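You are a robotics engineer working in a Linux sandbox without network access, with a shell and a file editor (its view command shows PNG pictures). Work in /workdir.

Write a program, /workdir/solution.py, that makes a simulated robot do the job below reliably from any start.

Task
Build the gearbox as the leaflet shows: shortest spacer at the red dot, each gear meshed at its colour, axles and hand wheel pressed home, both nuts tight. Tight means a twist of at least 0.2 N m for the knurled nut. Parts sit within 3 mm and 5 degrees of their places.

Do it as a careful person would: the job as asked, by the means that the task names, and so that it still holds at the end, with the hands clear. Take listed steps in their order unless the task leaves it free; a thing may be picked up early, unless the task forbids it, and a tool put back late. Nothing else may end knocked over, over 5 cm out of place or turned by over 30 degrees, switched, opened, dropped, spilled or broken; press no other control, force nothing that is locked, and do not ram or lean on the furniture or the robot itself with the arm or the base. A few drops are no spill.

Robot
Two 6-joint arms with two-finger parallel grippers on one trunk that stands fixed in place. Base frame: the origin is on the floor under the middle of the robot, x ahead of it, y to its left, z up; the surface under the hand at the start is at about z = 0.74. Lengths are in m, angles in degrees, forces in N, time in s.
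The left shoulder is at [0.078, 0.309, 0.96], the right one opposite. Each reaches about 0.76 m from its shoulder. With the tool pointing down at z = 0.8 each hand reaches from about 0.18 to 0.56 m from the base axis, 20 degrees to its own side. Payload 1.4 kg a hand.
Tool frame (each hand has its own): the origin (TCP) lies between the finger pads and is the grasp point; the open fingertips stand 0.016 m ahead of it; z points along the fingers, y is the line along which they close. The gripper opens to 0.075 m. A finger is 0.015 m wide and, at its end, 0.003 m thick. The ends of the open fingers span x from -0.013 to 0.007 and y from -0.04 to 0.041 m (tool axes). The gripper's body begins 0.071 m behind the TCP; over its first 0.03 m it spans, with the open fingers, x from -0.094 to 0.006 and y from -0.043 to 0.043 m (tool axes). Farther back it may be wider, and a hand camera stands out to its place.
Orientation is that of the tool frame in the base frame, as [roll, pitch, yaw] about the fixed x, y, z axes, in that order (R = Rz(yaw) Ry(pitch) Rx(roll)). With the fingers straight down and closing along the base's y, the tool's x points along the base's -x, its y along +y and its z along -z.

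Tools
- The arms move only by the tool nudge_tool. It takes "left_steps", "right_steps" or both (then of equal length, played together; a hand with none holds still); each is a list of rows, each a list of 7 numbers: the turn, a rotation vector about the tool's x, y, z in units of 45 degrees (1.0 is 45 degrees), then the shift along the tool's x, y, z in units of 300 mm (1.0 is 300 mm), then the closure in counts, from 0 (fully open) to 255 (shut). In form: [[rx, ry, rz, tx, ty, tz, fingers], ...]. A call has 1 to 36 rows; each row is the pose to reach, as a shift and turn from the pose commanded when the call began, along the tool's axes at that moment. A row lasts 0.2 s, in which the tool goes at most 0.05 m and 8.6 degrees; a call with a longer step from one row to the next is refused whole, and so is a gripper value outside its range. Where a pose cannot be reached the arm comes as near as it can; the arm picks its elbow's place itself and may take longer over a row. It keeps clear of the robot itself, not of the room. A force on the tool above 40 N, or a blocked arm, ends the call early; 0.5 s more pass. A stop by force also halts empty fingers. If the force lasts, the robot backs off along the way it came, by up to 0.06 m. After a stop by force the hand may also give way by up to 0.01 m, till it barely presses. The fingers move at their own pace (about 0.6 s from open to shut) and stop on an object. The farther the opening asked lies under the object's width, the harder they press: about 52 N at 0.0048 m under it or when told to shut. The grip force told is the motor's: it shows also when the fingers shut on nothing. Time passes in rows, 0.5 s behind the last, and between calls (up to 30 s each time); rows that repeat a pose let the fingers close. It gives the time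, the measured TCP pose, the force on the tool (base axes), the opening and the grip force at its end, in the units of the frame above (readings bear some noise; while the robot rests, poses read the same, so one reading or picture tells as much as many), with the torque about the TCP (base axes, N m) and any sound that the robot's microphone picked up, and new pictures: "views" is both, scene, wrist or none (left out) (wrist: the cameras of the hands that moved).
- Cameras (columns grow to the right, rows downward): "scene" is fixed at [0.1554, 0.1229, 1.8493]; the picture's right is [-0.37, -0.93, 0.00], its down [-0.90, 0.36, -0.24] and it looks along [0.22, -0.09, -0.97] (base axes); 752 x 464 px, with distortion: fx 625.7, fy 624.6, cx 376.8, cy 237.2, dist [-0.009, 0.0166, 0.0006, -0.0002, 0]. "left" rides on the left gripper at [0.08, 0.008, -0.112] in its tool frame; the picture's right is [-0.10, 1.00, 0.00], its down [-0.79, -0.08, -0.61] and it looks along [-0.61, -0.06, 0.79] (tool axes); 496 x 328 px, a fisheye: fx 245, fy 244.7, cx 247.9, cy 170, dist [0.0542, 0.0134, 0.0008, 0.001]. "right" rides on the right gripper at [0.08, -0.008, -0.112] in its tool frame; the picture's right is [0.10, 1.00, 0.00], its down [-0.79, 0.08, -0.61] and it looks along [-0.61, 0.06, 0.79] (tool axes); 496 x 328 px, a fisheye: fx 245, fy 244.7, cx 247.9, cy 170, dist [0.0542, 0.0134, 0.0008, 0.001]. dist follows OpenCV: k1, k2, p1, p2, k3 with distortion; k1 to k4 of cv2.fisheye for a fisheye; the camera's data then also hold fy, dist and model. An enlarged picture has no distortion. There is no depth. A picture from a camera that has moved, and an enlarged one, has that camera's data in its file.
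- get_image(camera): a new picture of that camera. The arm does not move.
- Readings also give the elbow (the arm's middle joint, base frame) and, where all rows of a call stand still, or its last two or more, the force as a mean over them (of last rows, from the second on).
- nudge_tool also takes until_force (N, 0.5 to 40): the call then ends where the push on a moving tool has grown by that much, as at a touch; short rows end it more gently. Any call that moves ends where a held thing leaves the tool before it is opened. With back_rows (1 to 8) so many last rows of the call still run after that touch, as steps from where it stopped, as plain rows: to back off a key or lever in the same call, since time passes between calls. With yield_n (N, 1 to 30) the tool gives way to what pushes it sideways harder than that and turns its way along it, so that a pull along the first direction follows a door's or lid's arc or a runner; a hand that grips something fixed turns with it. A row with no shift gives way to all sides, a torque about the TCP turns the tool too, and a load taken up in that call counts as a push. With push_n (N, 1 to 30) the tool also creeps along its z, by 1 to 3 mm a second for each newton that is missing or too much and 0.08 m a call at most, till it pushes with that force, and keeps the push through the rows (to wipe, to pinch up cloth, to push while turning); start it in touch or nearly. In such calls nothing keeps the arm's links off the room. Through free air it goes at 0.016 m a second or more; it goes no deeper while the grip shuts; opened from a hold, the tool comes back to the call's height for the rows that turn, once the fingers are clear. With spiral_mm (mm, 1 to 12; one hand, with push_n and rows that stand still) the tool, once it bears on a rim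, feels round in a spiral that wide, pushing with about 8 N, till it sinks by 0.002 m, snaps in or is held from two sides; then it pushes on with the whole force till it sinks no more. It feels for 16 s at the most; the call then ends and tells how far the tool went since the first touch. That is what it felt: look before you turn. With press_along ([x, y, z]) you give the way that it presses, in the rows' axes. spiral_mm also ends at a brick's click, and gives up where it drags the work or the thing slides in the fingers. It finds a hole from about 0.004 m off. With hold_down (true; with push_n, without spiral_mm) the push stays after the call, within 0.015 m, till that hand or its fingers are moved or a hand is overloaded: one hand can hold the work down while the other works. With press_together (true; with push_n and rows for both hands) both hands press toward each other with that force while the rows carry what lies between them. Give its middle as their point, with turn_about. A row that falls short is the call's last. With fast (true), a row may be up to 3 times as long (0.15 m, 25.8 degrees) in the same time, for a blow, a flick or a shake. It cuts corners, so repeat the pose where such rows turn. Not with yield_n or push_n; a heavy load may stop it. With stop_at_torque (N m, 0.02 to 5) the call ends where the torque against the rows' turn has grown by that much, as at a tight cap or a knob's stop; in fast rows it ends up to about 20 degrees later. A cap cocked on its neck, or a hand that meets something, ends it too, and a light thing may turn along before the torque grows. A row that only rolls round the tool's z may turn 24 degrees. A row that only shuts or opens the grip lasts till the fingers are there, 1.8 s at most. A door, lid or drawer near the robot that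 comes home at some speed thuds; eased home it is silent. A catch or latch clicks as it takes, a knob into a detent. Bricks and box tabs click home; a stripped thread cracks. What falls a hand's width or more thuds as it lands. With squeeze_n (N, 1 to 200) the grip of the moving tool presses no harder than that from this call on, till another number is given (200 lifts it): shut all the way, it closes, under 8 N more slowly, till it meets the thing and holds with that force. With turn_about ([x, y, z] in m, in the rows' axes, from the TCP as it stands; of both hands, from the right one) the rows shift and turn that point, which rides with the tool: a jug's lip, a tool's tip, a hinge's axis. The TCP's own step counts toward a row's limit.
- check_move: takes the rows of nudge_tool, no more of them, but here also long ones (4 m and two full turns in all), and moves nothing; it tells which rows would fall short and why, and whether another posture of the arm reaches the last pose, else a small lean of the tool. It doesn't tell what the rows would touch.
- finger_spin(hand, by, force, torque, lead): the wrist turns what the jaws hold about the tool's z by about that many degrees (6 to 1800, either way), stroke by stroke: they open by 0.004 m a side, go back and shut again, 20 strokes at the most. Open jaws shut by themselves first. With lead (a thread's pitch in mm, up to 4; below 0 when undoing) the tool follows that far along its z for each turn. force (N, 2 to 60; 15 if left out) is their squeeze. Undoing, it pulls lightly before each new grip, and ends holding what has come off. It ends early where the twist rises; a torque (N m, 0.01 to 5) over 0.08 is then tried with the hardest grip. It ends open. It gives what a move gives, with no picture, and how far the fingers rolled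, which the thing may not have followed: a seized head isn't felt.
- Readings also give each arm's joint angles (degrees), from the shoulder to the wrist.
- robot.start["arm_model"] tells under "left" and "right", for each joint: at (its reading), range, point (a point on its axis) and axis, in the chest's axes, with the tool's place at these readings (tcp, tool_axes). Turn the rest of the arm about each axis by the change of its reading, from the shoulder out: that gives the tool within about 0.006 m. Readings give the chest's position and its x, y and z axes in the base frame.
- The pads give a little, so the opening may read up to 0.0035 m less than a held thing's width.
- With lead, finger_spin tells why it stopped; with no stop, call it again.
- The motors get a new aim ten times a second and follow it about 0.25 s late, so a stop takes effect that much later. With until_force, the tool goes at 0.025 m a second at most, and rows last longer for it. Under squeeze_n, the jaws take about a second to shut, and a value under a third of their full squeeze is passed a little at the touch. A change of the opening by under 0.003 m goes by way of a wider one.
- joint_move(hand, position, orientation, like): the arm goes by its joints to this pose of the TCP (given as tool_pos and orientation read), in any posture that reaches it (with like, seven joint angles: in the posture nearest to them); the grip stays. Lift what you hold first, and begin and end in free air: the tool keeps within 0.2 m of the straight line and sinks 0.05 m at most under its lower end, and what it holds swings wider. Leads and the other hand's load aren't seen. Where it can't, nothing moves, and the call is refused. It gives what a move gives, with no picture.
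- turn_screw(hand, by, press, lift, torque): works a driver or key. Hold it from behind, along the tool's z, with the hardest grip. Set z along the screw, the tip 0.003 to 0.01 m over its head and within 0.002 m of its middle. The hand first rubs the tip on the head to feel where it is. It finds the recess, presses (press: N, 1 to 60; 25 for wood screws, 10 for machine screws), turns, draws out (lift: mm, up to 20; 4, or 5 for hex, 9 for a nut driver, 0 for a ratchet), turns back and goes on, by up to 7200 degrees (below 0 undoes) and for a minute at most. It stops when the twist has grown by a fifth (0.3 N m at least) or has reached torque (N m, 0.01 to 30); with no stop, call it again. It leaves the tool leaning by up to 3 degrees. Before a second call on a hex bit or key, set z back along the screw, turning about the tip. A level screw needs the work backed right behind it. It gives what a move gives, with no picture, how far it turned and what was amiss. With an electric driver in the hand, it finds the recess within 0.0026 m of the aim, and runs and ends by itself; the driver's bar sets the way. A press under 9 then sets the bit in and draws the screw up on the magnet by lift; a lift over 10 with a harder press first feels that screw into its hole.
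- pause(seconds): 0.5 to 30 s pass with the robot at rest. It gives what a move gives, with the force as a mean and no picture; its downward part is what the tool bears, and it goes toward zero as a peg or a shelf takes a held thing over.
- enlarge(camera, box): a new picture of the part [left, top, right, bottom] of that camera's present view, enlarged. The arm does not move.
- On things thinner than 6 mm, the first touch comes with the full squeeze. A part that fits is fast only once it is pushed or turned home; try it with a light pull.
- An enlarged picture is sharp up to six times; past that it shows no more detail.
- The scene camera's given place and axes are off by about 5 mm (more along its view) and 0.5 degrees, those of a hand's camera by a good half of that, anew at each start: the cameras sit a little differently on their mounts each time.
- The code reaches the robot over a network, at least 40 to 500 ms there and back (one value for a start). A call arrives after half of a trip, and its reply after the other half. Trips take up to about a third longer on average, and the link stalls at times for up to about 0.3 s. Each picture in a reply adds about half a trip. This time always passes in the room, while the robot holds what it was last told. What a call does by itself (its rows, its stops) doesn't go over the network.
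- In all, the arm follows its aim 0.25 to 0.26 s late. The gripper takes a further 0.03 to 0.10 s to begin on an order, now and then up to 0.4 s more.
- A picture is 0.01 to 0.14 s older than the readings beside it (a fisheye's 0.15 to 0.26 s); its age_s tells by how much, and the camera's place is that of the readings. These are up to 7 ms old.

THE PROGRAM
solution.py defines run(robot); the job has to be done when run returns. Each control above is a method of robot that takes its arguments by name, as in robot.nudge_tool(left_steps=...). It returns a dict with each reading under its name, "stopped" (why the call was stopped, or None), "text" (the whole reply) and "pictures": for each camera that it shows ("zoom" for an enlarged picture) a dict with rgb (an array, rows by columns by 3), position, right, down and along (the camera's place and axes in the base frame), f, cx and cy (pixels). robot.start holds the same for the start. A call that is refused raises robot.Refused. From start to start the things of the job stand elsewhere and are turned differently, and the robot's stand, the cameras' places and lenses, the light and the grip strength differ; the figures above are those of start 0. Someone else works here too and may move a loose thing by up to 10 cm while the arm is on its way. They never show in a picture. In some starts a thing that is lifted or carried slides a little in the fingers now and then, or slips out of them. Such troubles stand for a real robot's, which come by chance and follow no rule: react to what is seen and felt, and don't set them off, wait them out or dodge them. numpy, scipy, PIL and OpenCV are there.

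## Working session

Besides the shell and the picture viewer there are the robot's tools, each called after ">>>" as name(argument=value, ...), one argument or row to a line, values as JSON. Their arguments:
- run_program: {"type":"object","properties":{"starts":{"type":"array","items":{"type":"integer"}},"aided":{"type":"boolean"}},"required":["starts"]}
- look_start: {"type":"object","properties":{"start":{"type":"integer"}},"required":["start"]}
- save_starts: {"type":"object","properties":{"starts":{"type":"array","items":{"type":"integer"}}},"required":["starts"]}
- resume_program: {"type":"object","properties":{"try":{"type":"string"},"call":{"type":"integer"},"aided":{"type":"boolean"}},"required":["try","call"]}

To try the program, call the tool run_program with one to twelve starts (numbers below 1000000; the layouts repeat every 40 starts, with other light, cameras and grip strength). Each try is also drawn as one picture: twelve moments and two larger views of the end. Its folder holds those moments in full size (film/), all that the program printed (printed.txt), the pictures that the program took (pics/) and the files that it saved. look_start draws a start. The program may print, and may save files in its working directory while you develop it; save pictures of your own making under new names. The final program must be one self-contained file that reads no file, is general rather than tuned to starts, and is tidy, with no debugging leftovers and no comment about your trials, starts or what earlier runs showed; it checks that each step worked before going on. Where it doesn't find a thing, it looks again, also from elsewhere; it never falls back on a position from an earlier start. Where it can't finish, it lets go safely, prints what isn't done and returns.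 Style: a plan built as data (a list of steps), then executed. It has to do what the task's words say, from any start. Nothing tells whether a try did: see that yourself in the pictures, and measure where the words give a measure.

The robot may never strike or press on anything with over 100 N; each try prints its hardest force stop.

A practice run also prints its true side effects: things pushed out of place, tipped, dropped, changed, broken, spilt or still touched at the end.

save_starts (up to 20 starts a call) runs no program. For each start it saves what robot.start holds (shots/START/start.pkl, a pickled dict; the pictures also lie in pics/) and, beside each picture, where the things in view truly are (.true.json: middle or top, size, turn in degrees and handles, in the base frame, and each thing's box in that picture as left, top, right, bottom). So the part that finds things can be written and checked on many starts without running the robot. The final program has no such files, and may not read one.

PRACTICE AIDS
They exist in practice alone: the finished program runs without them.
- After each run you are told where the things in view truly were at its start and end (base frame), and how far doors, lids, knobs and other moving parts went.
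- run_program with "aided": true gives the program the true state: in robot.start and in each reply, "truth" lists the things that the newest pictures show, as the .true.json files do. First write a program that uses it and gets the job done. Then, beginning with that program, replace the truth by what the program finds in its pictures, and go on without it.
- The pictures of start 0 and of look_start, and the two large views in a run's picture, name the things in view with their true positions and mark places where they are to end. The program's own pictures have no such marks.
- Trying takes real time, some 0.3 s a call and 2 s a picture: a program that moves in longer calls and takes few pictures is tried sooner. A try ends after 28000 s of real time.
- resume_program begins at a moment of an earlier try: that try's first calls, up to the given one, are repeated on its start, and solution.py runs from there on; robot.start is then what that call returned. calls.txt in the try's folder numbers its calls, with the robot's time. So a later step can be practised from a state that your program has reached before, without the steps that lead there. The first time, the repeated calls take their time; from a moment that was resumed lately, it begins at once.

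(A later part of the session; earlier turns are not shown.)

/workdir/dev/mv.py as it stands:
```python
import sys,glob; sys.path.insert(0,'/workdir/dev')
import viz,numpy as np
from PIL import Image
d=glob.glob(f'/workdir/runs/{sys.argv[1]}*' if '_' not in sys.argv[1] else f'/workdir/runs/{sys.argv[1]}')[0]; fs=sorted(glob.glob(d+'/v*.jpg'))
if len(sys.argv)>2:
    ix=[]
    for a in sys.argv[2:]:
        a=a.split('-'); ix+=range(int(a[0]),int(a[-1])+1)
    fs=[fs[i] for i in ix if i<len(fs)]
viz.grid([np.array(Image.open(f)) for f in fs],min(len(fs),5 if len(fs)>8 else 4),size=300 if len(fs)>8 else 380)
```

```bash
cd /workdir; cat src/77_stray.py src/80_mount.py
```

```text
# ---------------------------------------------------------------- finding a fallen part

CELL = np.array([2.5, 2.5, 4.0])
ROLLING = 220.0                 # how far a part may get from where it was lost
BASE_SIDES = walls(125, 40, 1, (-PLATE, 0)) + [block((-65, 65), (-35, -27), (-1, 0))]


def stray_key(picture, paint, near, bench):
    """How much each pixel looks like a thing of this paint that is not yet known, up to 1. Black
    and steel things are told by being narrow and unlike what lies on both their sides."""
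    def unless(key, solids):
        return np.where(picture.open_view(solids), key, 0.15).astype(np.float32)

    alike = LEAFLET.solids + [solid for kind in KINDS.values() if kind.shape.paint == paint
                              for solid in kind.shape.solids]
    known = [(at, solid) for at, solid in bench.solids() if solid in alike]
    if paint in PAINTS:
        return unless(picture.key(paint), known)
    colours = np.log(picture.rgb / picture.hand.white + 10).astype(np.float32)
    width = 3 + int((30 if paint == "black" else 11) / picture.pixel_size(near))
    darker, lighter = (cv2.morphologyEx(colours, way, np.ones((width, width)))
                       for way in (cv2.MORPH_BLACKHAT, cv2.MORPH_TOPHAT))
    grey = ramp(np.ptp(colours, axis=2), 0.5, 0.3)
    if paint == "black":
        return unless(grey * ramp(darker.min(2), 0.4, 1.0), known)
    key = np.maximum(unless(ramp(darker.max(2), 0.1, 0.3), bench.solids(*FLOORS)),
                     ramp(lighter.max(2), 0.1, 0.3))
    return unless(grey * key, known + [(bench.base, solid) for solid in BASE.solids[1:] + BASE_SIDES])


def stray_volume(pictures, paint, near, reach, bench):
    """The cells of the space over the bench round a place, and how much the pictures agree that
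    each of them holds an unknown thing of this paint."""
    axes = near[0] + span(reach, CELL[0]), near[1] + span(reach, CELL[1]), np.arange(TABLE, 848, CELL[2])
    places = np.stack(np.meshgrid(*map(np.float32, axes), indexing="ij"), -1)
    total, weights = np.zeros((2, *places.shape[:3]), np.float32)
    for picture in pictures:
        key, mask = stray_key(picture, paint, np.r_[near[:2], TRAY], bench), picture.open_view()
        for i, strip in enumerate(places):
            pixels = picture.pixels(strip)
            weight = sample(mask, pixels) * ramp(norm(strip - picture.eye), 650, 350)
            total[i] += weight * sample(key, pixels)
            weights[i] += weight
    return places, total / (weights + len(pictures) / 7)


def stances(shape):
    """Turns in which a fallen part may have come to rest."""
    step = min(7 / shape.size, 15 * DEG)
    if shape is BRIDGE:
        return [rot(yaw * UP) @ rot((0, pitch, 0)) for yaw in span(np.pi, step) for pitch in span(0.24, 0.06)]
    tilts = np.array([60, 70, 80, 90] if shape.is_long else [10, 20, 30, 45, 70, 90]) * DEG
    return [np.eye(3)] + [rot(yaw * UP) @ rot((tilt, 0, 0)) for tilt in tilts
                          for yaw in np.arange(0, 2 * np.pi, step / np.sin(tilt))]


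def stray_guesses(pictures, shape, near, reach, bench):
    """Poses in which the shape fills what shows of its paint, with none beside it; the best first."""
    places, volume = stray_volume(pictures, shape.paint, near, reach, bench)
    merit = cv2.blur(volume, (3, 3))
    if shape is not AXLE:
        merit = np.sqrt(merit.clip(0)) * cv2.GaussianBlur(volume, (0, 0), shape.size / CELL[0] / 1.5)
    cells = np.argwhere(merit > np.sort(merit.reshape(-1, volume.shape[2]), 0)[-250])
    skin = np.vstack([solid.skin(3) for solid in shape.solids]) - shape.middle
    skin, half = np.random.default_rng(0).permutation(skin)[:80], np.abs(skin).max(0)
    middles, found = places[tuple(cells.T)], []

    def filled(points):
        inside = np.clip(cells[:, None] + np.round(points / CELL).astype(int), 0, np.array(volume.shape) - 1)
        return volume[tuple(inside.T)].mean(0)
    for turn in stances(shape):
        foot = middles[:, 2] + (skin @ turn[2]).min()
        cover = filled(skin * (1 - 2.5 / half) @ turn.T) - 0.7 * filled(skin * (1 + 5 / half) @ turn.T) \
            - 0.001 * np.maximum(foot - TRAY, 0) - 0.02 * np.maximum(TABLE - 2 - foot, 0)
        for _ in range(4):
            middle = middles[cover.argmax()]
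            found.append((cover.max(), pose(middle - turn @ shape.middle, turn)))
            cover[norm(middles - middle) < 25] = -1
    return [at for _, at in sorted(found, key=lambda each: -each[0])]


def stray_places(pictures, shape, near, bench):
    """Where round this place a fallen part is most likely to be."""
    places, guesses = [], stray_guesses(pictures, shape, near, ROLLING, bench)
    for at in guesses[:1] + [min(guesses, key=tilt_of)] + guesses:
        if all(norm(carry(at, shape.middle) - other) > 40 for other in places):
            places.append(carry(at, shape.middle))
    return places[:5]


def close_views(hand, place, size, bench):
    """Enlarged pictures of a place, from above and from three sides."""
    tools, solids = [], bench.solids()
    relief = Relief(solids, TABLE + PLATE + STUD_TOP)
    for yaw, lean in itertools.product(span(100, 20) * DEG, np.arange(-15, 50, 6) * DEG):
        turn = tool_turn(hand.bearing(place) + yaw, lean)
        sight = turn @ rot((0, -15 * DEG, 0)) @ UP
        for distance in 1.4 * size + np.arange(170, 300, 20):
            tool = pose(place - distance * sight - turn @ hand.mount[:3, 3], turn)
            if hand.room(tool) > 4 * DEG and relief.margin(
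                    np.vstack([hand_skin(tool, 0), arm_skin(hand, tool)])) == MARGINS[-1]:
                blocked = hidden(place - distance * sight, place + square(size / 2, size / 4), solids)
                tools.append((tool, sight, (1 - blocked.mean()) * sight[2] ** 2))
                break
    gaps = np.ones(len(tools))
    for _ in range(4 if tools else 0):
        tool, taken, _ = tools[np.argmax(gaps * [merit for _, _, merit in tools])]
        gaps = np.minimum(gaps, [norm(sight - taken) for _, sight, _ in tools])
        travel(hand, tool, bench, opening=10)
        yield hand.look(place + (size + 25) * radial(np.arange(12) / 2))


def examine(pictures, name, place, bench):
    """The part of this name as close pictures show it lying at about this place, or None."""
    solids = [(at, solid) for at, solid in bench.solids()
              if norm(carry(at, solid.corners.mean(0)) - place) < 170]
    found = []
    for kind in [KINDS[name]] + ([OVERTURNED[name]] if name in OVERTURNED else []):
        shape, cue = kind.shape, kind.shape.cues[0]
        spread = (5, 5, 5, 0.15, 0.15, 0.1 * (shape is BRIDGE))
        guesses = [at for at in stray_guesses(pictures, shape, place, shape.size + 30, bench)
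                   if norm((carry(at, shape.middle) - place)[:2]) < 20 + shape.size / 4]
        level = [at for at in guesses if tilt_of(at) < DEG][:2]
        scored = [best_shift(pictures, cue, at, grid(span(6, 2), span(6, 2), span(12, 3)), 2, solids)
                  for at in level + guesses[:30]]
        for at, _ in scored[:len(level)] + sorted(scored[len(level):], key=lambda s: -s[1])[:6]:
            at = fit(pictures, cue, at, spread, (4, 3, 2), solids).pose
            for flip in np.pi * np.arange(1 + (shape is BRIDGE)):
                start = at @ upright(0, 0, 0, flip)
                best = refine(pictures, shape, start, start, spread, solids, ((2, 1.5), (1.2, 0.8)))
                count = sum(len(edges_in_view(p, shape, best.pose, solids)[1]) for p in pictures)
                found.append((best.support + 0.15 * np.log1p(count), best, kind))
    _, best, kind = max(found, key=lambda each: each[0], default=(0, Fit(None, 0, None), None))
    if best.support < 0.65:
        return None
    lowest = min(carry(best.pose, kind.shape.corners), key=lambda corner: corner[2])
    return Part(name, raised(best.pose, np.clip(bench.standing(lowest)[2, 3] - lowest[2], 0, 3)), kind)


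# ---------------------------------------------------------------- picking and mounting

def grips(hand, part):
    """Whether the shut fingers stand as far apart as this part keeps them; their pads give a little."""
    return abs(hand.width + 1.5 - part.kind.width) < 3


def check_hold(hand):
    if not grips(hand, hand.holds):
        raise Trouble(f"the {hand.holds.name} is not in the fingers")


def take(route, bench):
    hand, part = route.hand, route.part
    hand.fingers(0)
    hand.holds, hand.grip = part, inv(hand.tool) @ part.pose
    hand.grip[1, 3] = 0
    check_hold(hand)


def hold(route, at, yaw):
    """Where the tool holds the route's part at this pose, facing as nearly as may be toward `yaw`."""
    yaws = grip_yaws(route.part, at)
    return holding_pose(route.part.kind, raised(at, route.high), yaws[np.abs(wrap(yaws - yaw)).argmin()],
                        route.lean)


def headroom(part, tool):
    """How far the part stands above the fingertips."""
    return carry(part.pose, part.shape.corners)[:, 2].max() - carry(tool, FINGERS[1][0].corners)[:, 2].min()


def pick(route, bench):
    hand, part, kind = route.hand, route.part, route.part.kind

    def tool(height=0.0):
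        return raised(hold(route, part.pose, route.pick_yaw), height)

    over = headroom(part, tool())
    travel(hand, tool(over + 20), bench, opening=kind.width + 20)
    see_loose(hand, part, bench, 14)
    hand.move(tool(over + 5), tool(), step=4, opening=kind.width + 2 * GAP)
    for allowed in (2.2, 2.2, 2.5, 3, 3.5):
        see_loose(hand, part, bench, 4)
        miss = tool()[:3, 3] - hand.tool[:3, 3]
        if norm(miss) < allowed:
            break
        hand.send([pose(0.7 * miss) @ hand.aim])
    else:
        raise Trouble(f"the fingers do not get round the {part.name}")
    part.rest = raised(part.pose, part.rest[2, 3] - part.pose[2, 3])
    if part.fallen and route.high:
        hand.send([raised(hand.aim, min(miss[2], 0) - 2.5)] * 2)
    take(route, bench)
    hand.move(tool(30), step=5)
    check_hold(hand)


def set_down(route, at, yaw, bench):
    """Stands the part in the hand on the bench or on a tray."""
    hand, part, kind = route.hand, route.part, route.part.kind

    def tool(height):
        turn = yaw_of(tool_turn(yaw, route.lean) @ hand.grip[:3, :3])
        return raised(spun(at, turn), height) @ inv(hand.grip)

    travel(hand, tool(30), bench)
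    check_hold(hand)
    see_grip(hand, bench)
    hand.move(tool(-2), step=2)
    part.pose = part.rest = tool(0) @ hand.grip
    hand.fingers(kind.width + 2 * GAP)
    hand.holds = None
    hand.move(tool(headroom(part, tool(0)) + 8), step=4)


def draw_near(hand, part, bench):
    """Hooks the shut fingers over a low part that stands too far out for a grip, and pulls it in."""
    bearing, relief = hand.bearing(part.pose[:3, 3]), Relief(bench.solids(part))
    out = radial(bearing)

    def path(turn):
        rim = part.pose[:3, 3] + part.shape.height * UP + part.kind.width / 2 * out
        return [pose(rim + beyond * out + over * UP - turn @ (-3, 0, FINGERTIP), turn) for beyond, over
                in ((-10, 15), (6, 6), (6, 0), (2, -6), (-12, -6), (-28, -6), (-22, 4), (-22, 20))]

    def leeway(turn):
        return min(min(hand.room(tool) / DEG, relief.margin(hand_skin(tool, 0))) for tool in path(turn))

    turn = max((tool_turn(bearing, lean) @ rot(side * np.pi / 2 * UP)
                for lean in np.arange(20, 60) * DEG for side in (-1, 1)), key=leeway)
    if leeway(turn) <= 0 or part.shape.height > part.kind.width:
        raise Trouble(f"no hand gets at the {part.name}")
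    travel(hand, path(turn)[0], bench, opening=part.kind.width + 20)
    see_loose(hand, part, bench, 14)
    hand.fingers(0)
    hand.move(*path(turn), step=3)
    part.pose = pose(-38 * out) @ part.pose


# Where a part is aimed in one attempt after the other: at its seat as seen, then round about it.
# The first number counts away from the arm's foot.
ASIDES = [(0, 0), (0, 0), (-1.3, 0), (0, 0), (-0.4, 1.2), (-0.4, -1.2), (1.2, 0), (0, 0), (-2.3, 0),
          (-1.2, 2), (-1.2, -2), (1.2, 2), (1.2, -2), (2.3, 0)]
WRIST = (-44, 0, -220)          # the point of the tool from which a blocked arm pushes


class Mounting:
    """Brings the part in a hand to its seat. Heights are counted from the seat."""

    def __init__(self, route, step, bench):
        self.route, self.step, self.bench = route, step, bench
        self.hand, self.part = route.hand, route.part
        self.entry = step.entry - step.level
        self.bores = grid(STUD_X if self.part.shape is BRIDGE else (0,), (0,), (0,))
        self.lag = np.zeros(3)          # how far a sinking tool stays beside its commanded place
        self.twist_lag = 0.0
        self.sway = np.zeros(3)         # how far the rod's top stands off its place
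        self.aside = np.zeros(3)        # how far beside the seat the part is aimed
        self.turn = 0.0                 # the same for the teeth of a gear
        self.hand.heard = ""

    @property
    def seat(self):
        """The pose that the part is to end in, turned as the hand will bring it."""
        step, base = self.step, self.bench.base
        held = tool_turn(self.route.place_yaw, self.route.lean) @ self.hand.grip[:3, :3]
        yaw = yaw_of(held) - yaw_of(base)
        if self.part.shape is BRIDGE:
            yaw = 0
        elif step.action == "mesh":
            driver = yaw_of(self.bench.mounted(PLAN[PLAN.index(step) - 1]).seat)
            meshed = self.turn - (PINION_TEETH.count * driver + np.pi) / WHEEL_TEETH.count
            yaw += wrap(meshed - yaw, 2 * np.pi / WHEEL_TEETH.count)
        return pose(self.sway) @ base @ upright(step.x, 0, step.level, yaw)

    @property
    def offset(self):
        """The part's pose as seen from its seat."""
        return inv(self.seat) @ self.hand.tool @ self.hand.grip

    @property
    def height(self):
        """Under load the arm bends, so that it is read deeper than it is."""
        return carry(self.offset, self.bores)[:, 2].max() + 0.15 * max(self.hand.force[2], 0)

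    @property
    def is_on(self):
        return self.height < self.entry - 2.8

    @property
    def astray(self):
        return norm((carry(self.offset, self.bores) - self.bores)[:, :2]).max() > 4

    @property
    def slant(self):
        """Where a leant hand slips to when its part is held up; drawn back, it pushes straight."""
        return self.hand.tool[:3, :3] @ unit(self.hand.grip[:3, 3] - WRIST) * (1, 1, 0)

    def tool_at(self, height):
        part = pose(self.aside - self.lag) @ self.seat @ upright(0, 0, height, -self.twist_lag)
        return part @ inv(self.hand.grip)

    def go(self, height, step=2.0, back=0.0):
        self.hand.move(pose(-back * self.slant) @ self.tool_at(height), step=step)
        check_hold(self.hand)

    def see_sway(self):
        """Axles and the orange gear's hub have some play; the bridge also has the firm studs to meet."""
        step, bench = self.step, self.bench
        if step.entry == AXLE_TOP:
            axle = bench.mounted(step._replace(part="axle"))
            return see_rod_top(self.hand, AXLE, axle, bench)
        if self.part.shape in (HAND_WHEEL, BRIDGE):
            gear = bench.mounted(step._replace(part="orange gear", x=AXLE_X[3]))
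            return see_rod_top(self.hand, HUB_ROD, gear, bench) / len(self.bores)
        return np.zeros(3)

    def approach(self):
        """Carries the part over its seat, by way of a place from which the seat shows."""
        hand, bench, step = self.hand, self.bench, self.step
        height = (STUD_TOP + 14 if step.entry else 14) - step.level
        marks = np.vstack([bore + 6 * radial(np.arange(6)) for bore in self.bores])
        marks = carry(bench.base, marks + (step.x, 0, step.entry + 1))
        if step.entry:
            travel(hand, viewpoint(hand, self.tool_at(height), marks, bench), bench)
        elif norm(self.offset[:2, 3]) > 10:
            travel(hand, in_reach(hand, self.tool_at(height + STUD_TOP)), bench)
            see_base(hand, bench)
            self.go(height, step=15)
        check_hold(hand)
        see_grip(hand, bench)
        see_base(hand, bench)
        self.sway = self.see_sway()
        self.go(height, step=8)
        hand.take_aim()

    def hover(self, height):
        self.go(self.entry + height, back=0.8)
        miss = self.seat[:3, :3] @ self.offset[:3, 3] - self.aside + 0.8 * self.slant
        self.lag += 0.5 * miss * (1, 1, 0)
        self.twist_lag += 0.5 * yaw_of(self.offset)

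    def enter(self):
        """Lowers the part onto its rod or into its hole, and tells whether it went on."""
        self.hover(8)
        follow_base(self.hand, self.bench)
        self.hover(4)
        for depth, back in ((7, 0),) if self.part.shape is BRIDGE else ((5, 2), (10, 8)):
            if not self.is_on:
                self.go(self.entry - depth, back=back)
        if not self.is_on and self.part.shape is not BRIDGE:
            self.wriggle()
        return self.is_on and ("snap" in self.hand.heard or not self.astray)

    def wriggle(self):
        """Turns the part to and fro under a light push, so that its chamfer finds the way."""
        hand, relief = self.hand, Relief(self.bench.solids(self.part))
        pushing = pose(-4 * self.slant) @ self.tool_at(self.entry - 8)
        tools = [turned(pushing, 12 * DEG * np.sin(phase) * UP, self.seat[:3, 3])
                 for phase in np.linspace(0, 2 * np.pi, 13)]
        hand.move(pushing, *(tool for tool in tools if hand.room(tool) > 0
                             and relief.margin(hand_skin(raised(tool, 8), hand.width))), step=5)
        check_hold(hand)

    def sink(self, to):
        """Lowers the part along its rod; where it catches, it is lifted and turned a little."""
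        for _ in range(16):
            goal = max(self.height - 16, to - 1)
            self.go(goal, step=3)
            if self.height < to + 4.5:
                return True
            if self.height > goal + 5:
                self.go(min(self.height + 6, self.entry - 1), step=3)
                self.turn += 2 * np.pi / WHEEL_TEETH.count * 0.38
                self.go(self.height)
        return False

    def press(self):
        """Presses ever harder until the part snaps in, and once more to bring it right home."""
        hand = self.hand
        for beyond in (8, 11, 14, 17, 19):
            snapped = "snap" in hand.heard
            self.go(-beyond)
            if snapped or hand.force[2] > 30:
                break
        return "snap" in hand.heard or self.height < 3

    def bring_home(self):
        if self.step.action == "press":
            return self.press()
        return self.sink(THREAD if self.step.action == "screw" else self.route.drop)

    def let_go(self):
        hand, part, step = self.hand, self.part, self.step
        height = self.height
        self.go(height, step=5)
        top = max(STUD_TOP - step.level, height + part.shape.height)
        away = self.tool_at(top - part.kind.tips + 12)
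        seat = inv(self.bench.base) @ pose(-self.sway) @ self.seat
        self.bench.seat(part, raised(seat, THREAD * (step.action == "screw")))
        hand.fingers(part.kind.width + 5)
        hand.holds = None
        hand.move(away, step=8)
        hand.take_aim()

    def run(self):
        for aside in ASIDES:
            self.aside = rot(self.hand.bearing(self.seat[:3, 3]) * UP) @ (*aside, 0)
            self.approach()
            if self.enter() and self.bring_home():
                return self.let_go()
            self.go(self.entry + 14, step=4)
        raise Trouble(f"the {self.part.name} does not go on")
```

```bash
cd /workdir; cat src/85_screw.py src/90_job.py; cat dev/x_slip.py dev/slip.py dev/x_full.py
```

```text
# ---------------------------------------------------------------- running a nut down

TWIST = 0.35                    # N m, well over what counts as tight


def widest_stroke(hands, nut, seat, bench):
    """The hand, its lean and the yaws with which one grip turns the nut farthest clockwise."""
    relief, options = Relief(bench.solids(nut)), []
    for hand, lean in itertools.product(hands, LEANS):
        def free(yaw):
            return pose_cost(hand, nut.kind, holding_pose(nut.kind, seat, yaw, lean), 18, relief) < 2.2
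        for is_free, yaws in itertools.groupby(hand.bearing(seat[:3, 3]) - span(80, 8) * DEG, free):
            yaws = np.array(list(yaws))
            if is_free:
                options.append((np.ptp(yaws) - abs(lean - 15 * DEG), hand, lean, yaws))
    if not options:
        raise Trouble("no hand can turn the nut")
    return max(options, key=lambda option: option[0])[1:]


class Screwing:
    """Turns a nut that stands on its stud, stroke by stroke, until it is tight."""

    def __init__(self, hands, step, bench):
        self.step, self.bench, self.nut = step, bench, bench.mounted(step)
        self.hand, self.lean, self.yaws = widest_stroke(
            hands, self.nut, bench.base @ upright(step.x, 0, step.level), bench)
        self.middle = self.yaws.mean()
        self.opening = self.nut.kind.width + 14

    def hold(self, yaw, height=0.0):
        return holding_pose(self.nut.kind, raised(self.nut.pose, height), yaw, self.lean)

    @property
    def yaw(self):
        return self.middle + yaw_of(self.hand.tool @ inv(self.hold(self.middle)))

    def turn_to(self, yaw, height=0.0, **options):
        yaws = np.linspace(self.yaw, yaw, 2 + int(abs(yaw - self.yaw) / (6.5 * DEG)))[1:]
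        return self.hand.move(*(self.hold(each, height) for each in yaws), **options)

    def follow_nut(self):
        """Corrects the place of the base plate, which may creep, by where the nut is seen."""
        nut, bench = self.nut, self.bench
        found = locate(self.hand.look(carry(nut.pose, NUT.corners), 14), NUT, nut.pose,
                       np.diag([5, 5, 2]), (4, 4, 1, 0.01, 0.01, 0), bench.solids(nut))
        if found.support > 0.5:
            bench.move_base(pose((found.pose - nut.pose)[:3, 3] * (1, 1, 0)) @ bench.base)

    def stroke(self):
        """Gives how far the nut was turned, and whether its twist stopped the hand."""
        hand, nut = self.hand, self.nut
        self.turn_to(self.yaws[0])
        hand.take_aim()
        hand.fingers(0)
        gripped, first = grips(hand, nut), self.yaw
        stopped = gripped and self.turn_to(self.yaws[-1], -1, stop_at_torque=TWIST)
        angle = first - self.yaw
        hand.fingers(self.opening)
        if not gripped:
            raise Trouble("the nut is not in the fingers")
        self.bench.seat(nut, raised(nut.seat, max(-angle / (2 * np.pi), self.step.level - nut.seat[2, 3])))
        return angle, bool(stopped) and "torque" in stopped

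    def run(self):
        hand, bench = self.hand, self.bench
        travel(hand, self.hold(self.middle, 22), bench, opening=self.opening)
        self.follow_nut()
        hand.move(self.hold(self.middle, 18), self.hold(self.middle), step=4)
        self.follow_nut()
        total, stops = 0.0, 0
        for number in range(1, 100):
            angle, stopped = self.stroke()
            total, stops = total + angle, (stops + 1) * stopped
            tight = stops > 1 and angle < 20 * DEG
            if tight or total > 2 * np.pi * (THREAD + 2):
                break
            if number % 5 == 0:
                self.turn_to(self.middle)
                self.follow_nut()
        self.turn_to(self.middle)
        hand.move(self.hold(self.middle, 26), step=8)
        if not tight:
            raise Trouble("the nut does not come tight")


# ---------------------------------------------------------------- the job

ATTEMPTS = 6


class Job:
    def __init__(self, robot):
        self.hands = [Hand(robot, "left"), Hand(robot, "right")]
        self.hand = None                # the hand that is out over the bench
        self.route = None               # how the part in it was taken
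        self.part = None                # the part that was last reached for
        self.bench = None
        self.looks = 0

    def get_ready(self):
        """Calibrates both arms and finds everything on the bench."""
        calibration, pictures = Calibration(self.hands), []
        for hand in self.hands:
            swing(hand, home(hand))
        for hand in self.hands:
            pictures += calibrate(hand, calibration)
            measured = 0
            for picture in survey(hand):
                pictures.append(picture)
                measured += measured < 2 and measure_fingers(hand, calibration)
        calibration.weed()
        for picture in pictures:
            picture.place()
        self.bench = Bench(calibration.base)
        self.bench.take_stock(pictures, ())

    def use(self, hand):
        """Sends the hand that is out back home, unless it is the one that is wanted."""
        if self.hand not in (None, hand):
            travel(self.hand, home(self.hand), self.bench)
        self.hand = hand

    def seek_at(self, name, place):
        """Looks closely for a part that may lie in any way at this place."""
        self.use(min(self.hands, key=lambda hand: norm(hand.foot - place)))
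        pictures = list(close_views(self.hand, place, KINDS[name].shape.size, self.bench))
        part = examine(pictures, name, place, self.bench) if pictures else None
        if part:
            self.bench.parts.append(part)

    def seek(self, name, pictures, places, known):
        """Seeks round these places for the parts of this name that stand at no known place."""
        bench = self.bench
        doubtful = [part for part in bench.loose(name)
                    if all(norm((part.pose - other.pose)[:3, 3]) > 6 for other in known)]
        bench.parts = [part for part in bench.parts if part not in doubtful]
        for near in places:
            for place in stray_places(pictures, KINDS[name].shape, near, bench) if bench.missing(name) else ():
                if bench.missing(name):
                    self.seek_at(name, place)
        bench.parts += doubtful[:bench.missing(name)]

    def look_again(self):
        """Surveys the whole bench anew, each time from other places."""
        self.use(None)
        self.looks += 1
        aside = (0, -25, 20)[self.looks % 3]
        pictures = [picture for hand in self.hands for picture in survey(hand, aside)]
        self.bench.find_base(pictures)
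        self.bench.take_stock(pictures, [hand.holds for hand in self.hands])
        return pictures

    def fetch(self, step):
        """Gets a part for this step into a hand that can bring it to its seat."""
        bench = self.bench
        for _ in range(6):
            parts = bench.loose(step.part)
            if not parts:
                raise Trouble(f"no {step.part} is to be seen")
            cost, route, spot = cheapest(best_plan(self.hands, part, step, bench) for part in parts)
            self.part = route.part or parts[0]
            if cost == np.inf:
                self.use(min(self.hands, key=lambda hand: norm(hand.foot - parts[0].pose[:3, 3])))
                draw_near(self.hand, parts[0], bench)
                continue
            self.use(route.hand)
            self.route = route
            pick(route, bench)
            if spot is None:
                return
            set_down(route, raised(spot, route.drop), route.place_yaw, bench)
            self.part.fallen = False
            if tilt_of(spot) > DEG:
                bench.parts.remove(self.part)
                self.seek_at(step.part, carry(spot, self.part.shape.middle))
        raise Trouble(f"no hand can bring the {step.part} to its seat")

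    def mount(self, step):
        if not any(hand.holds for hand in self.hands):
            self.fetch(step)
        route, bench = self.route, self.bench
        self.use(route.hand)
        route = mount_route(route, step, bench, Relief(bench.solids(route.part)))
        if route.cost == np.inf:
            self.put_back()
            raise Trouble(f"the {step.part} cannot be brought to its seat as it is held")
        Mounting(route, step, bench).run()

    def put_back(self):
        self.use(self.route.hand)
        set_down(self.route, self.route.part.rest, self.route.pick_yaw, self.bench)

    def reseat(self, step):
        """Takes hold of a mounted part that stands too high, and brings it down."""
        bench, part = self.bench, self.bench.mounted(step)
        route = cheapest(pick_routes(self.hands, part, part.pose, Relief(bench.solids(part))))
        if route.cost == np.inf:
            raise Trouble(f"no hand gets at the {part.name}")
        self.use(route.hand)
        self.route = route = route._replace(place_yaw=route.pick_yaw)
        travel(route.hand, raised(hold(route, part.pose, route.pick_yaw), 30), bench,
               opening=part.kind.width + 2 * GAP)
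        see_base(route.hand, bench)
        route.hand.move(hold(route, part.pose, route.pick_yaw), step=4)
        take(route, bench)
        mounting = Mounting(route, step, bench)
        mounting.bring_home()
        mounting.let_go()

    def screw(self, step):
        screwing = Screwing(self.hands, step, self.bench)
        self.use(screwing.hand)
        screwing.run()

    def is_home(self, step):
        """Looks whether the step's part has gone all the way down."""
        if self.hand is None or self.route.lean < 0:
            hand, place = self.route.hand, carry(self.bench.base, (step.x, 0, STUD_TOP + 35))
            self.use(hand)
            travel(hand, in_reach(hand, pose(place, tool_turn(hand.bearing(place), 15 * DEG))),
                   self.bench, opening=FULL_OPEN)
        return see_seated(self.hand, step, self.bench) < 2.8

    def attempt(self, step):
        if not self.bench.mounted(step):
            self.mount(step)
        part, remedies = self.bench.mounted(step), [self.reseat] * 2
        if step.action == "screw":
            self.is_home(step)
            self.screw(step)
            remedies = [self.screw]
        while not self.is_home(step):
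            if not remedies:
                raise Trouble(f"the {step.part} stands too high")
            remedies.pop()(step)
        self.bench.seat(part, upright(step.x, 0, step.level, yaw_of(part.seat)))

    def free_hand(self):
        """After a mishap, opens fingers that have lost their part."""
        hand = self.hand
        if hand and hand.holds and not grips(hand, hand.holds):
            hand.holds.pose, hand.holds.fallen = hand.tool @ hand.grip, True
            hand.holds = None
            hand.fingers(hand.width + 2 * GAP)

    def recover(self, step, closely):
        """Finds everything anew, and with `closely` also a part for this step that does not stand."""
        bench, part = self.bench, self.part
        held = any(hand.holds for hand in self.hands)
        if part in bench.loose(step.part) and not held:
            bench.parts.remove(part)
            closely = closely or part.fallen
        known = bench.loose(step.part)
        pictures = self.look_again()
        if closely and not held and not bench.mounted(step):
            places = [part.pose] if part and part.name == step.part else bench.trays + [bench.base]
            self.seek(step.part, pictures, [at[:3, 3] for at in places], known)
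            for part in bench.loose(step.part):
                seat = inv(bench.base) @ part.pose
                if norm(seat[:2, 3] - (step.x, 0)) < 4 and seat[2, 3] < step.entry - 3 and tilt_of(seat) < 0.1:
                    bench.seat(part, upright(step.x, 0, seat[2, 3], yaw_of(seat)))

    def carry_out(self, step):
        for number in range(ATTEMPTS):
            try:
                return self.attempt(step)
            except Trouble as trouble:
                self.free_hand()
                if number == ATTEMPTS - 1:
                    raise
                print(f"Looking again, since {trouble}.")
                self.recover(step, closely=number > 0)

    def leave(self):
        """Puts back what is still held, and takes the hands clear."""
        try:
            if any(hand.holds for hand in self.hands):
                self.put_back()
            self.use(None)
        except Trouble as trouble:
            print(f"The hands are not clear, since {trouble}.")


def run(robot):
    job, left = Job(robot), list(PLAN)
    try:
        job.get_ready()
        while left:
            job.carry_out(left[0])
            left.pop(0)
    except (Trouble, robot.Refused) as trouble:
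        print(f"Stopped, since {trouble}. Not done:", ", ".join(step.part for step in left))
    else:
        print("The gearbox is built.")
    job.leave()
SETS=[[(3,1),(0,1),(7,1)],[(3,0),(7,0),(11,1),(12,1),(13,0),(14,1)],[(15,1),(16,1),(12+100,1)],[(1,1),(5,1),(9,1)],[(12,1),(13,1),(15,1)],[(3,0),(7,1),(11,0),(17,1)]]
def run(robot):
    robot=slipper(robot); job=Job(robot); rng=robot.rng; want=[0]; _fetch=job.fetch
    def fetch(step): _fetch(step); robot.armed=bool(want[0]); want[0]=0
    Job.fetch0=Job.fetch; Job.fetch=lambda s,step:fetch(step)
    Job.screw=lambda s,step:None
    for i in (9,11): PLAN[i]=PLAN[i]._replace(action='slide')
    for i in (15,16): PLAN[i]=PLAN[i]._replace(action='slide',level=68+THREAD)
    try:
        job.get_ready(); k=int(rng.integers(len(SETS))); print('SET',k)
        for i,want[0] in SETS[k]:
            if i>100: i=0
            try: job.carry_out(PLAN[i])
            except Trouble as t:
                print('FAILED',i,t); job.leave()
                if i<12: break
    except Exception: print(traceback.format_exc())
    robot.get_image(camera='scene'); print('END',robot.n,round(time.time()-_t0))
ATTEMPTS=3
class Slipper(Recorder):
    """dev only: opens the fingers in mid-carry, and answers as the robot does at a slip"""
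    armed=False
    def nudge_tool(s,**k):
        go=Recorder.__getattr__(s,'nudge_tool'); key=next(a for a in k if a.endswith('_steps')); rows=np.array(k[key])
        if not s.armed or len(rows)<8: return go(**k)
        s.armed=False; n=s.rng.integers(2,max(3,len(rows)-4)); rows=rows[:n+3]; rows[n:,6]=60
        go(**{key:rows.tolist()}); r=dict(go(**{key:[[0,0,0,0,0,0,255]]})); r['stopped']='the held thing left the tool'
        print('  SLIP',s.n,n,len(k[key]),F(1000*np.array(r[key[:-5]+'tool_pos']))); return r
def slipper(robot):
    r=Slipper(robot); r.rng=np.random.default_rng(int(robot.start['pictures']['scene']['rgb'].sum())); return r
_run=run
def run(robot):
    robot=Recorder(robot)
    try: _run(robot)
    except Exception: print(traceback.format_exc())
    robot.get_image(camera='scene'); print('END',robot.n,round(time.time()-_t0))
```

```bash
cd /workdir; cat dev/dbg.py | head -120; cat dev/rec.py; cat dev/ck.py
```

```text
import sys; sys.path.insert(0,'/workdir/dev')
import viz, builtins, traceback
from PIL import Image as _I
_n=[0]; _log=open('log.txt','w')
def print(*a): builtins.print(*a,file=_log,flush=True)
def SN(shape): return next((k for k,v in KINDS.items() if v.shape is shape),None) or next((k for k,v in globals().items() if v is shape),'?')
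def show(p,shape,f,solids):
    im=viz.overlay(globals(),p,[(shape,f.pose,solids)],25,gain=1.4); im=cv2.resize(im,(500,500),interpolation=cv2.INTER_AREA)
    cv2.putText(im,f'{_n[0]} c{p.hand.robot.n} {f.support:.2f}',(3,22),0,.8,(255,0,255),2); _I.fromarray(im).save(f'v{_n[0]:03d}.jpg',quality=88); _n[0]+=1
def P6(m): t=untwist(m); return np.r_[t[:3],t[3:]/DEG]
def F(v): return '['+' '.join('%.1f'%x for x in np.ravel(v))+']'
_loc=open('locate.pkl','wb'); _locate=locate
def locate(p,shape,at,ways,spread,solids):
    f=_locate(p,shape,at,ways,spread,solids); who=sys._getframe(1).f_code.co_name.replace('<genexpr>','see_loose')
    near=[(a,s.corners) for a,s in solids if norm(a[:2,3]-at[:2,3])<200]
    pickle.dump((_n[0],who,p.hand.robot.n,p.hand.name,p.hand.error,p.hand.white,p.read,p.width,SN(shape),at,ways,spread,near,f.pose,f.support),_loc); _loc.flush()
    print(f'   v{_n[0]} {who} {SN(shape)} {f.support:.2f}',F(f.pose[:3,3]-at[:3,3]),F(rotvec(f.pose@inv(at))/DEG)); show(p,shape,f,solids); return f
_fit=fit; _last=[]
def fit(pictures,shape,at,spread,reaches,solids=(),*a,**k):
    f=_fit(pictures,shape,at,spread,reaches,solids,*a,**k)
    if shape in BASE_LOOKS: _last.append((f,pictures[0],shape,at,spread,solids))
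    return f
def _logged(fn,who):
    def g(hand,bench):
        _last.clear()
        try: fn(hand,bench)
        finally:
            f,p,shape,at,spread,solids=max(_last,key=lambda l:l[0].support); near=[(a,s.corners) for a,s in solids if norm(a[:2,3]-at[:2,3])<200]
            pickle.dump((_n[0],who,p.hand.robot.n,p.hand.name,p.hand.error,p.hand.white,p.read,p.width,'BASE',at,None,spread,near,f.pose,f.support),_loc)
            print(f'   v{_n[0]} {who} {f.support:.2f}',F(f.pose[:3,3]-at[:3,3]),F(rotvec(f.pose@inv(at))/DEG),len(_last)); show(p,shape,f,solids)
    return g
see_base=_logged(see_base,'base'); follow_base=_logged(follow_base,'follow_base')
def TR(robot,name,near):
    c=[t for t in robot.truth or [] if name in t['name']]
    if not c: return None
    t=min(c,key=lambda t:norm(1000*np.array(t['centre'][:2])-near[:2,3])); return 'T'+str([round(1000*v) for v in t['centre'][:2]+t['foot_top_z']]+[t['tilt'],t['yaw']])
def extra(r): return [l for l in r['text'].split('\n') if not l.startswith(('left_','right_','chest','time','left j','right j'))]
NM={'12 mm spacer':'shortest spacer','24 mm spacer':'short spacer','36 mm spacer':'long spacer','48 mm spacer':'longest spacer'}
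def TP(robot,part): return TR(robot,NM.get(part.name,part.name.replace(' gear',' gearbox gear')),part.pose)
def OFF(s): return F(rot(-s.hand.bearing(s.seat[:3,3])*UP)@s.seat[:3,:3]@s.offset[:3,3])+(F(rotvec(s.offset)/DEG) if s.part.shape is BRIDGE else '')
_go=Mounting.go
def go(s,*h,**k):
    try: _go(s,*h,**k)
    finally: print(f'  c{s.hand.robot.n} go',F(h),'off',OFF(s),'F',F(s.hand.force),s.hand.reply['stopped'] or '',*extra(s.hand.reply))
Mounting.go=go

def _consts():
    G=globals(); d={k:v for k,v in G.items() if isinstance(v,(type,Shape)) and not k.startswith('_')}
    for k,v in KINDS.items(): d['K'+k]=v; d['S'+k]=v.shape
    return d
def checkpoint(job,robot,i):
    ids={id(v):k for k,v in _consts().items()}; ids[id(robot)]='robot'
    class P(pickle.Pickler):
        def persistent_id(s,o): return ids.get(id(o))
    with open(f'ck{i}.pkl','wb') as f: P(f).dump((job,robot.n))
def restore(d,i,robot):
    C=_consts(); C['robot']=robot
    class U(pickle.Unpickler):
        def persistent_load(s,k): return C[k]
    job,robot.n=U(open(f'/workdir/runs/{d}/ck{i}.pkl','rb')).load(); return job
_tt=Screwing.turn_to
def tt(s,*a,**k):
    r=_tt(s,*a,**k); h=s.hand
    if 'stop_at_torque' in k: print(f'  c{h.robot.n} stroke {h.name} %.0f yaw %.0f'%(s.lean/DEG,(s.yaw-s.middle)/DEG),'w %.1f'%h.width,'off',F(h.tool[:3,3]-s.hold(s.yaw)[:3,3]),'F',F(h.force),'M',h.reply[h.name+'_moment'][2],*[e[:50] for e in extra(h.reply)])
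    return r
Screwing.turn_to=tt
_pick=pick
def pick(r,b):
    print(f' c{r.hand.robot.n} pick',r.part.name,F(r.part.pose[:2,3]),r.hand.name,'cost %.1f lean %.0f yaws %.0f %.0f drop %d high %d'%(r.cost,r.lean/DEG,r.pick_yaw/DEG,r.place_yaw/DEG,r.drop,r.high)); _pick(r,b); print('  width %.1f'%r.hand.width)
_examine=examine
def examine(pictures,name,place,bench):
    robot=pictures[0].hand.robot; checkpoint(_job[0],robot,f'e{robot.n}'); part=_examine(pictures,name,place,bench)
    pickle.dump((name,place,[(p.hand.name,p.lens,p.width) for p in pictures],robot.truth),open(f'ex{robot.n}.pkl','wb'))
    print(f' c{robot.n} EXAMINE',name,F(place),part and (F(carry(part.pose,part.shape.middle)),'tilt %.0f'%(tilt_of(part.pose)/DEG),'over'*(part.kind is not KINDS[name])),TP(robot,part or Part(name,pose(place))))
    viz.grid([viz.overlay(globals(),p,[(part.shape,part.pose,bench.solids())] if part else [],30,1,1.3) for p in pictures],4,f'ex{robot.n}.jpg',240); return part
_job=[None]; _init=Job.__init__
def init(s,r): _init(s,r); _job[0]=s
Job.__init__=init
_carry_out=Job.carry_out
def carry_out(job,step):
    robot=job.hands[0].robot; i=PLAN.index(step); checkpoint(job,robot,i)
    print(f'== step {i} call {robot.n} t {max(h.reply["time"] for h in job.hands)} real {time.time()-_t0:.0f}',step.part)
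    _carry_out(job,step); print(' RESULT',TP(robot,job.bench.mounted(step)),'base',TR(robot,'base',job.bench.base))
Job.carry_out=carry_out; _t0=time.time()
_enter=Mounting.enter
def enter(s):
    r=_enter(s); print('  TAP',r,'aside',F(s.aside[:2]),'sway',F(s.sway[:2]),'h %.1f'%(s.height-s.entry)); return r
Mounting.enter=enter
_weed=Calibration.weed
def weed(s):
    print('weed',F([norm(m.miss(s.state)) for m in s.measurements])); _weed(s)
Calibration.weed=weed
import pickle, time
class Recorder:
    def __init__(s,robot):
        s.robot=robot; s.start=robot.start; s.Refused=robot.Refused; s.f=open('calls.pkl','wb'); s.n=0; s.truth=robot.start.get('truth')
        pickle.dump(robot.start,s.f)
    def __getattr__(s,name):
        def call(**k):
            s.n+=1
            try: r=getattr(s.robot,name)(**k)
            except s.Refused as e:
                pickle.dump((name,k,str(e)),s.f); s.f.flush(); raise
            pickle.dump((name,k,r),s.f); s.f.flush(); s.truth=r.get('truth',s.truth); return r
        return call
import sys,pickle; sys.path.insert(0,'/workdir/dev')
import sol
from sol import *
np.set_printoptions(precision=1,suppress=True,linewidth=200); cv2.setNumThreads(1)
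def restore(d,i):
    C={k:v for k,v in vars(sol).items()}
    for k,v in KINDS.items(): C['K'+k]=v; C['S'+k]=v.shape
    C['robot']=None
    class U(pickle.Unpickler):
        def persistent_load(s,k): return C[k]
    return U(open(f'/workdir/runs/{d}/ck{i}.pkl','rb')).load()[0]
```

```bash
cd /workdir; cut -c1-200 runs/031_start89/printed.txt | head -90
```

```text
(no output)
```

```bash
cd /workdir; cut -c1-170 runs/031_start89/log.txt | head -75
```

```text
weed [2.0 5.4 2.7 1.2 2.5 3.8 2.8 3.3 1.4 2.8]
weed [1.9 5.2 2.6 1.3 2.4 4.0 2.8 3.4 1.5 3.1 1.0 1.0 2.5 1.8 3.5 2.9 1.4 2.8 1.8 2.1 3.0 1.8]
weed [1.9 5.2 2.6 1.3 2.4 4.0 2.8 3.4 1.5 3.1 1.0 1.0 2.6 2.2 3.7 3.2 1.8 2.6 1.6 2.0 2.6 2.0 1.5 1.5]
SET 4
== step 12 call 98 t 153.7 real 352 pillar
 c98 pick pillar [580.5 146.0] left cost 1.7 lean 20 yaws 340 350 drop 0 high 0
   v0 see_loose pillar 0.76 [1.4 0.6 -0.7] [0.0 0.2 0.0]
   v1 see_loose pillar 0.79 [0.5 0.5 -1.6] [0.1 0.1 -0.0]
  width 18.8
  SLIP 106 8 14 [504.1 186.9 919.0]
Looking again, since the pillar slipped out of the fingers.
 c146 EXAMINE pillar [580.8 166.2 748.0] ('[571.6 165.6 750.2]', 'tilt 90', '') T[572, 169, 738, 762, 90, 93.0]
 c147 pick pillar [583.0 -173.5] right cost 3.2 lean 60 yaws 20 50 drop 0 high 0
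   v2 see_loose pillar 0.98 [0.4 1.2 -1.6] [-0.0 -0.0 0.0]
   v3 see_loose pillar 0.48 [1.5 0.5 -1.4] [-0.1 -0.0 -0.0]
  width 18.8
   v4 see_grip pillar 0.78 [-1.0 -1.1 -0.4] [-0.1 -0.1 0.0]
   v5 base 1.00 [0.4 0.5 -0.6] [-0.1 0.1 -0.1] 2
  c157 go [96.0] off [1.4 -0.1 97.3] F [-4.0 -4.2 0.0] 
  c158 go [90.0] off [-1.7 0.0 89.6] F [-1.6 -1.7 0.9] 
   v6 follow_base 1.00 [-0.2 0.3 -0.4] [-0.0 0.0 -0.0] 2
  c160 go [86.0] off [-1.8 -0.0 85.3] F [-4.5 -4.8 -0.3] 
  c161 go [77.0] off [-1.0 -0.1 78.6] F [-0.1 0.2 0.5] 
  TAP True aside [0.0 0.0] sway [0.0 0.0] h -3.3
  c162 go [62.7] off [0.5 -0.1 63.9] F [-0.1 0.2 1.4] 
  c163 go [48.1] off [0.0 0.0 49.6] F [-0.2 0.7 1.6] 
  c164 go [33.8] off [0.3 0.2 34.8] F [0.1 0.0 0.8] 
  c165 go [19.0] off [0.2 0.5 19.7] F [1.3 2.8 1.0] 
  c166 go [3.9] off [0.0 -0.5 4.3] F [-1.5 -2.0 0.5] 
  c167 go [4.3] off [0.1 -0.6 4.3] F [-2.0 -1.9 0.4] 
   v7 base 1.00 [0.2 0.9 -0.0] [-0.1 0.2 0.1] 2
   v8 see_seated pillar 0.89 [-0.2 -0.5 0.3] [-0.2 -0.1 0.0]
 RESULT T[498, 215, 762, 824, 0, -48.0] base T[504, 107, 740, 844, 0, -87.0]
== step 13 call 172 t 348.6 real 703 pillar
 c174 pick pillar [540.6 163.8] left cost 10.4 lean 110 yaws 10 290 drop 0 high 5
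   v9 see_loose pillar 0.79 [0.4 0.2 0.0] [-0.0 0.9 0.1]
   v10 see_loose pillar 0.71 [1.6 0.2 0.2] [0.0 -0.2 0.1]
  width 18.8
   v11 see_grip pillar 0.87 [0.6 1.5 -2.0] [-0.9 -0.0 -0.5]
 c195 EXAMINE pillar [390.0 130.0 750.0] ('[396.1 130.9 750.6]', 'tilt 91', '') T[397, 134, 737, 762, 90, 179.0]
 c196 pick pillar [396.3 161.9] right cost 1.2 lean -45 yaws 90 150 drop 0 high 0
   v12 see_loose pillar 0.71 [1.4 -0.3 -1.6] [-0.6 0.0 -0.2]
   v13 see_loose pillar 0.55 [-1.0 1.4 -1.0] [0.8 -0.0 -0.0]
  width 18.2
  SLIP 205 17 32 [460.9 1.0 911.3]
Looking again, since the pillar slipped out of the fingers.
 c245 EXAMINE pillar [428.6 -100.4 756.0] ('[429.1 -101.8 757.9]', 'tilt 82', '') T[430, -98, 740, 776, 82, 177.0]
 c246 pick pillar [423.7 -132.0] left cost 1.3 lean -40 yaws 260 210 drop 0 high 0
   v14 see_loose pillar 0.72 [0.2 -0.4 -1.1] [0.3 -0.0 -0.2]
   v15 see_loose pillar 0.73 [-0.2 1.0 -3.8] [2.7 -0.4 -1.0]
   v16 see_loose pillar 0.43 [1.4 2.9 -1.5] [-1.5 0.3 0.1]
   v17 see_loose pillar 0.77 [-0.7 -2.4 -1.8] [0.3 -0.0 -0.4]
   v18 see_loose pillar 0.79 [-1.6 -0.4 -3.5] [1.0 -0.1 -0.7]
  width 18.5
   v19 see_grip pillar 0.77 [-0.9 1.5 0.4] [-0.5 -0.2 0.0]
   v20 base 1.00 [0.0 -0.2 -0.6] [-0.1 0.1 -0.2] 2
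  c263 go [96.0] off [1.5 -0.9 94.9] F [1.0 -0.3 1.3] 
  c264 go [90.0] off [0.2 -1.8 89.5] F [-0.6 2.0 0.6] 
   v21 follow_base 0.99 [0.1 -0.0 0.0] [-0.0 -0.0 0.0] 2
  c266 go [86.0] off [-0.2 -0.6 86.0] F [0.0 0.0 1.0] 
  c267 go [77.0] off [1.4 1.0 80.6] F [0.9 -2.1 2.0] 
  c268 go [72.0] off [1.4 0.2 79.8] F [-0.6 0.5 4.1] 
  TAP False aside [0.0 0.0] sway [0.0 0.0] h -2.0
  c270 go [96.0] off [0.6 2.6 94.2] F [-1.6 1.9 -0.7] 
   v22 see_grip pillar 0.74 [-0.4 0.5 0.1] [0.5 0.3 0.0]
   v23 see_grip pillar 0.74 [0.9 1.8 0.2] [2.1 -1.5 -0.1]
   v24 see_grip pillar 0.78 [0.4 0.2 -0.1] [-0.2 0.2 -0.0]
   v25 base 1.00 [0.3 0.5 -0.6] [-0.1 0.2 0.1] 2
  c274 go [96.0] off [0.8 1.8 94.3] F [2.8 -3.1 -1.3] 
  c275 go [90.0] off [-0.4 1.5 90.0] F [1.6 -1.6 -0.2] 
   v26 follow_base 1.00 [-0.3 -0.6 0.4] [-0.1 -0.0 -0.1] 2
  c277 go [86.0] off [-0.2 0.1 87.9] F [1.3 0.0 0.4] 
  c278 go [77.0] off [0.1 -0.5 80.3] F [0.3 0.3 3.3] 
  c279 go [72.0] off [0.0 0.9 79.7] F [1.4 -2.5 5.6] 
  TAP False aside [0.0 0.0] sway [0.0 0.0] h -1.4
```

```bash
cd /workdir; cut -c1-170 runs/031_start89/log.txt | grep -E "TAP|see_grip|Looking|pick|FAILED|RESULT" | sed -n 8,70p; python3 dev/mv.py 031_start89 19-24
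```

```text
   v11 see_grip pillar 0.87 [0.6 1.5 -2.0] [-0.9 -0.0 -0.5]
 c196 pick pillar [396.3 161.9] right cost 1.2 lean -45 yaws 90 150 drop 0 high 0
Looking again, since the pillar slipped out of the fingers.
 c246 pick pillar [423.7 -132.0] left cost 1.3 lean -40 yaws 260 210 drop 0 high 0
   v19 see_grip pillar 0.77 [-0.9 1.5 0.4] [-0.5 -0.2 0.0]
  TAP False aside [0.0 0.0] sway [0.0 0.0] h -2.0
   v22 see_grip pillar 0.74 [-0.4 0.5 0.1] [0.5 0.3 0.0]
   v23 see_grip pillar 0.74 [0.9 1.8 0.2] [2.1 -1.5 -0.1]
   v24 see_grip pillar 0.78 [0.4 0.2 -0.1] [-0.2 0.2 -0.0]
  TAP False aside [0.0 0.0] sway [0.0 0.0] h -1.4
   v27 see_grip pillar 0.77 [-0.1 -0.0 0.0] [-0.1 0.1 0.0]
  TAP False aside [-1.1 0.7] sway [0.0 0.0] h -1.6
   v30 see_grip pillar 0.80 [-0.1 -0.1 -0.0] [-0.1 0.1 -0.0]
  TAP False aside [0.0 0.0] sway [0.0 0.0] h -2.3
   v33 see_grip pillar 0.77 [-0.1 -0.1 -0.0] [-0.1 0.1 0.0]
  TAP False aside [0.3 1.2] sway [0.0 0.0] h -2.0
   v36 see_grip pillar 0.80 [-0.1 -0.1 -0.0] [-0.1 0.0 0.0]
  TAP False aside [-1.0 -0.8] sway [0.0 0.0] h -2.1
   v39 see_grip pillar 0.78 [-0.1 -0.1 -0.0] [-0.1 0.1 -0.0]
  TAP False aside [1.0 -0.7] sway [0.0 0.0] h -2.0
   v42 see_grip pillar 0.77 [-0.1 -0.1 -0.0] [-0.1 0.1 0.0]
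  TAP False aside [0.0 0.0] sway [0.0 0.0] h -1.3
   v45 see_grip pillar 0.75 [-0.0 -0.1 -0.0] [-0.1 0.0 0.0]
   v46 see_grip pillar 0.78 [-0.1 0.6 0.1] [0.9 -0.5 -0.0]
  TAP False aside [-1.9 1.3] sway [0.0 0.0] h -2.2
   v49 see_grip pillar 0.78 [-0.2 0.3 -0.0] [0.3 0.2 -0.0]
  TAP False aside [0.1 2.3] sway [0.0 0.0] h -1.6
   v52 see_grip pillar 0.78 [0.0 -0.1 -0.1] [-0.1 -0.0 -0.0]
  TAP False aside [-2.1 -1.0] sway [0.0 0.0] h -2.0
   v55 see_grip pillar 0.77 [0.1 -0.1 0.1] [-0.1 -0.1 0.0]
  TAP False aside [2.1 1.0] sway [0.0 0.0] h -2.2
   v58 see_grip pillar 0.80 [0.1 -0.2 0.0] [-0.2 -0.1 -0.0]
  TAP False aside [-0.1 -2.3] sway [0.0 0.0] h -1.6
   v61 see_grip pillar 0.76 [-0.1 -0.2 -0.1] [-0.2 0.1 -0.0]
  TAP False aside [1.9 -1.3] sway [0.0 0.0] h -2.1
Looking again, since the pillar does not go on.
   v64 see_grip pillar 0.77 [-0.2 0.6 0.0] [0.6 0.2 -0.0]
  TAP False aside [0.0 0.0] sway [0.0 0.0] h -1.4
   v67 see_grip pillar 0.77 [-0.1 0.3 -0.1] [0.3 0.1 0.0]
  TAP False aside [0.0 0.0] sway [0.0 0.0] h -2.2
   v70 see_grip pillar 0.81 [0.0 -0.3 0.1] [-0.3 -0.1 0.0]
  TAP False aside [-1.1 0.7] sway [0.0 0.0] h -1.1
   v73 see_grip pillar 0.79 [-0.2 0.4 -0.1] [0.4 0.2 0.0]
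  TAP False aside [0.0 0.0] sway [0.0 0.0] h -1.8
   v76 see_grip pillar 0.79 [-0.1 -0.1 0.0] [-0.1 0.0 -0.0]
  TAP False aside [0.3 1.2] sway [0.0 0.0] h -1.7
   v79 see_grip pillar 0.78 [-0.1 0.4 -0.1] [0.3 0.1 -0.0]
  TAP False aside [-1.0 -0.8] sway [0.0 0.0] h -1.9
   v82 see_grip pillar 0.80 [-0.6 1.0 -0.0] [1.0 0.5 -0.0]
  TAP False aside [1.0 -0.7] sway [0.0 0.0] h -1.2
   v85 see_grip pillar 0.80 [0.1 0.3 -0.0] [0.3 -0.0 -0.0]
  TAP False aside [0.0 0.0] sway [0.0 0.0] h -1.4
   v88 see_grip pillar 0.78 [-0.0 0.0 -0.0] [0.0 -0.0 0.0]
  TAP False aside [-1.9 1.3] sway [0.0 0.0] h -1.7
   v91 see_grip pillar 0.78 [-0.0 -0.0 -0.1] [-0.0 0.0 0.0]
  TAP False aside [0.1 2.3] sway [0.0 0.0] h -2.2
   v94 see_grip pillar 0.74 [0.0 0.3 -0.0] [0.3 -0.0 0.0]
   v95 see_grip pillar 0.72 [1.3 1.5 0.1] [1.7 -1.8 -0.0]
   v96 see_grip pillar 0.74 [0.5 0.2 -0.2] [-0.2 0.1 -0.0]
   v97 see_grip pillar 0.65 [-0.1 0.7 0.5] [1.3 -1.1 -0.1]
   v98 see_grip pillar 0.77 [1.0 0.5 -0.1] [-0.3 0.2 -0.0]
  TAP False aside [-2.1 -1.0] sway [0.0 0.0] h -6.8
   v101 see_grip pillar 0.76 [0.1 0.0 -0.1] [0.0 -0.1 0.0]
```

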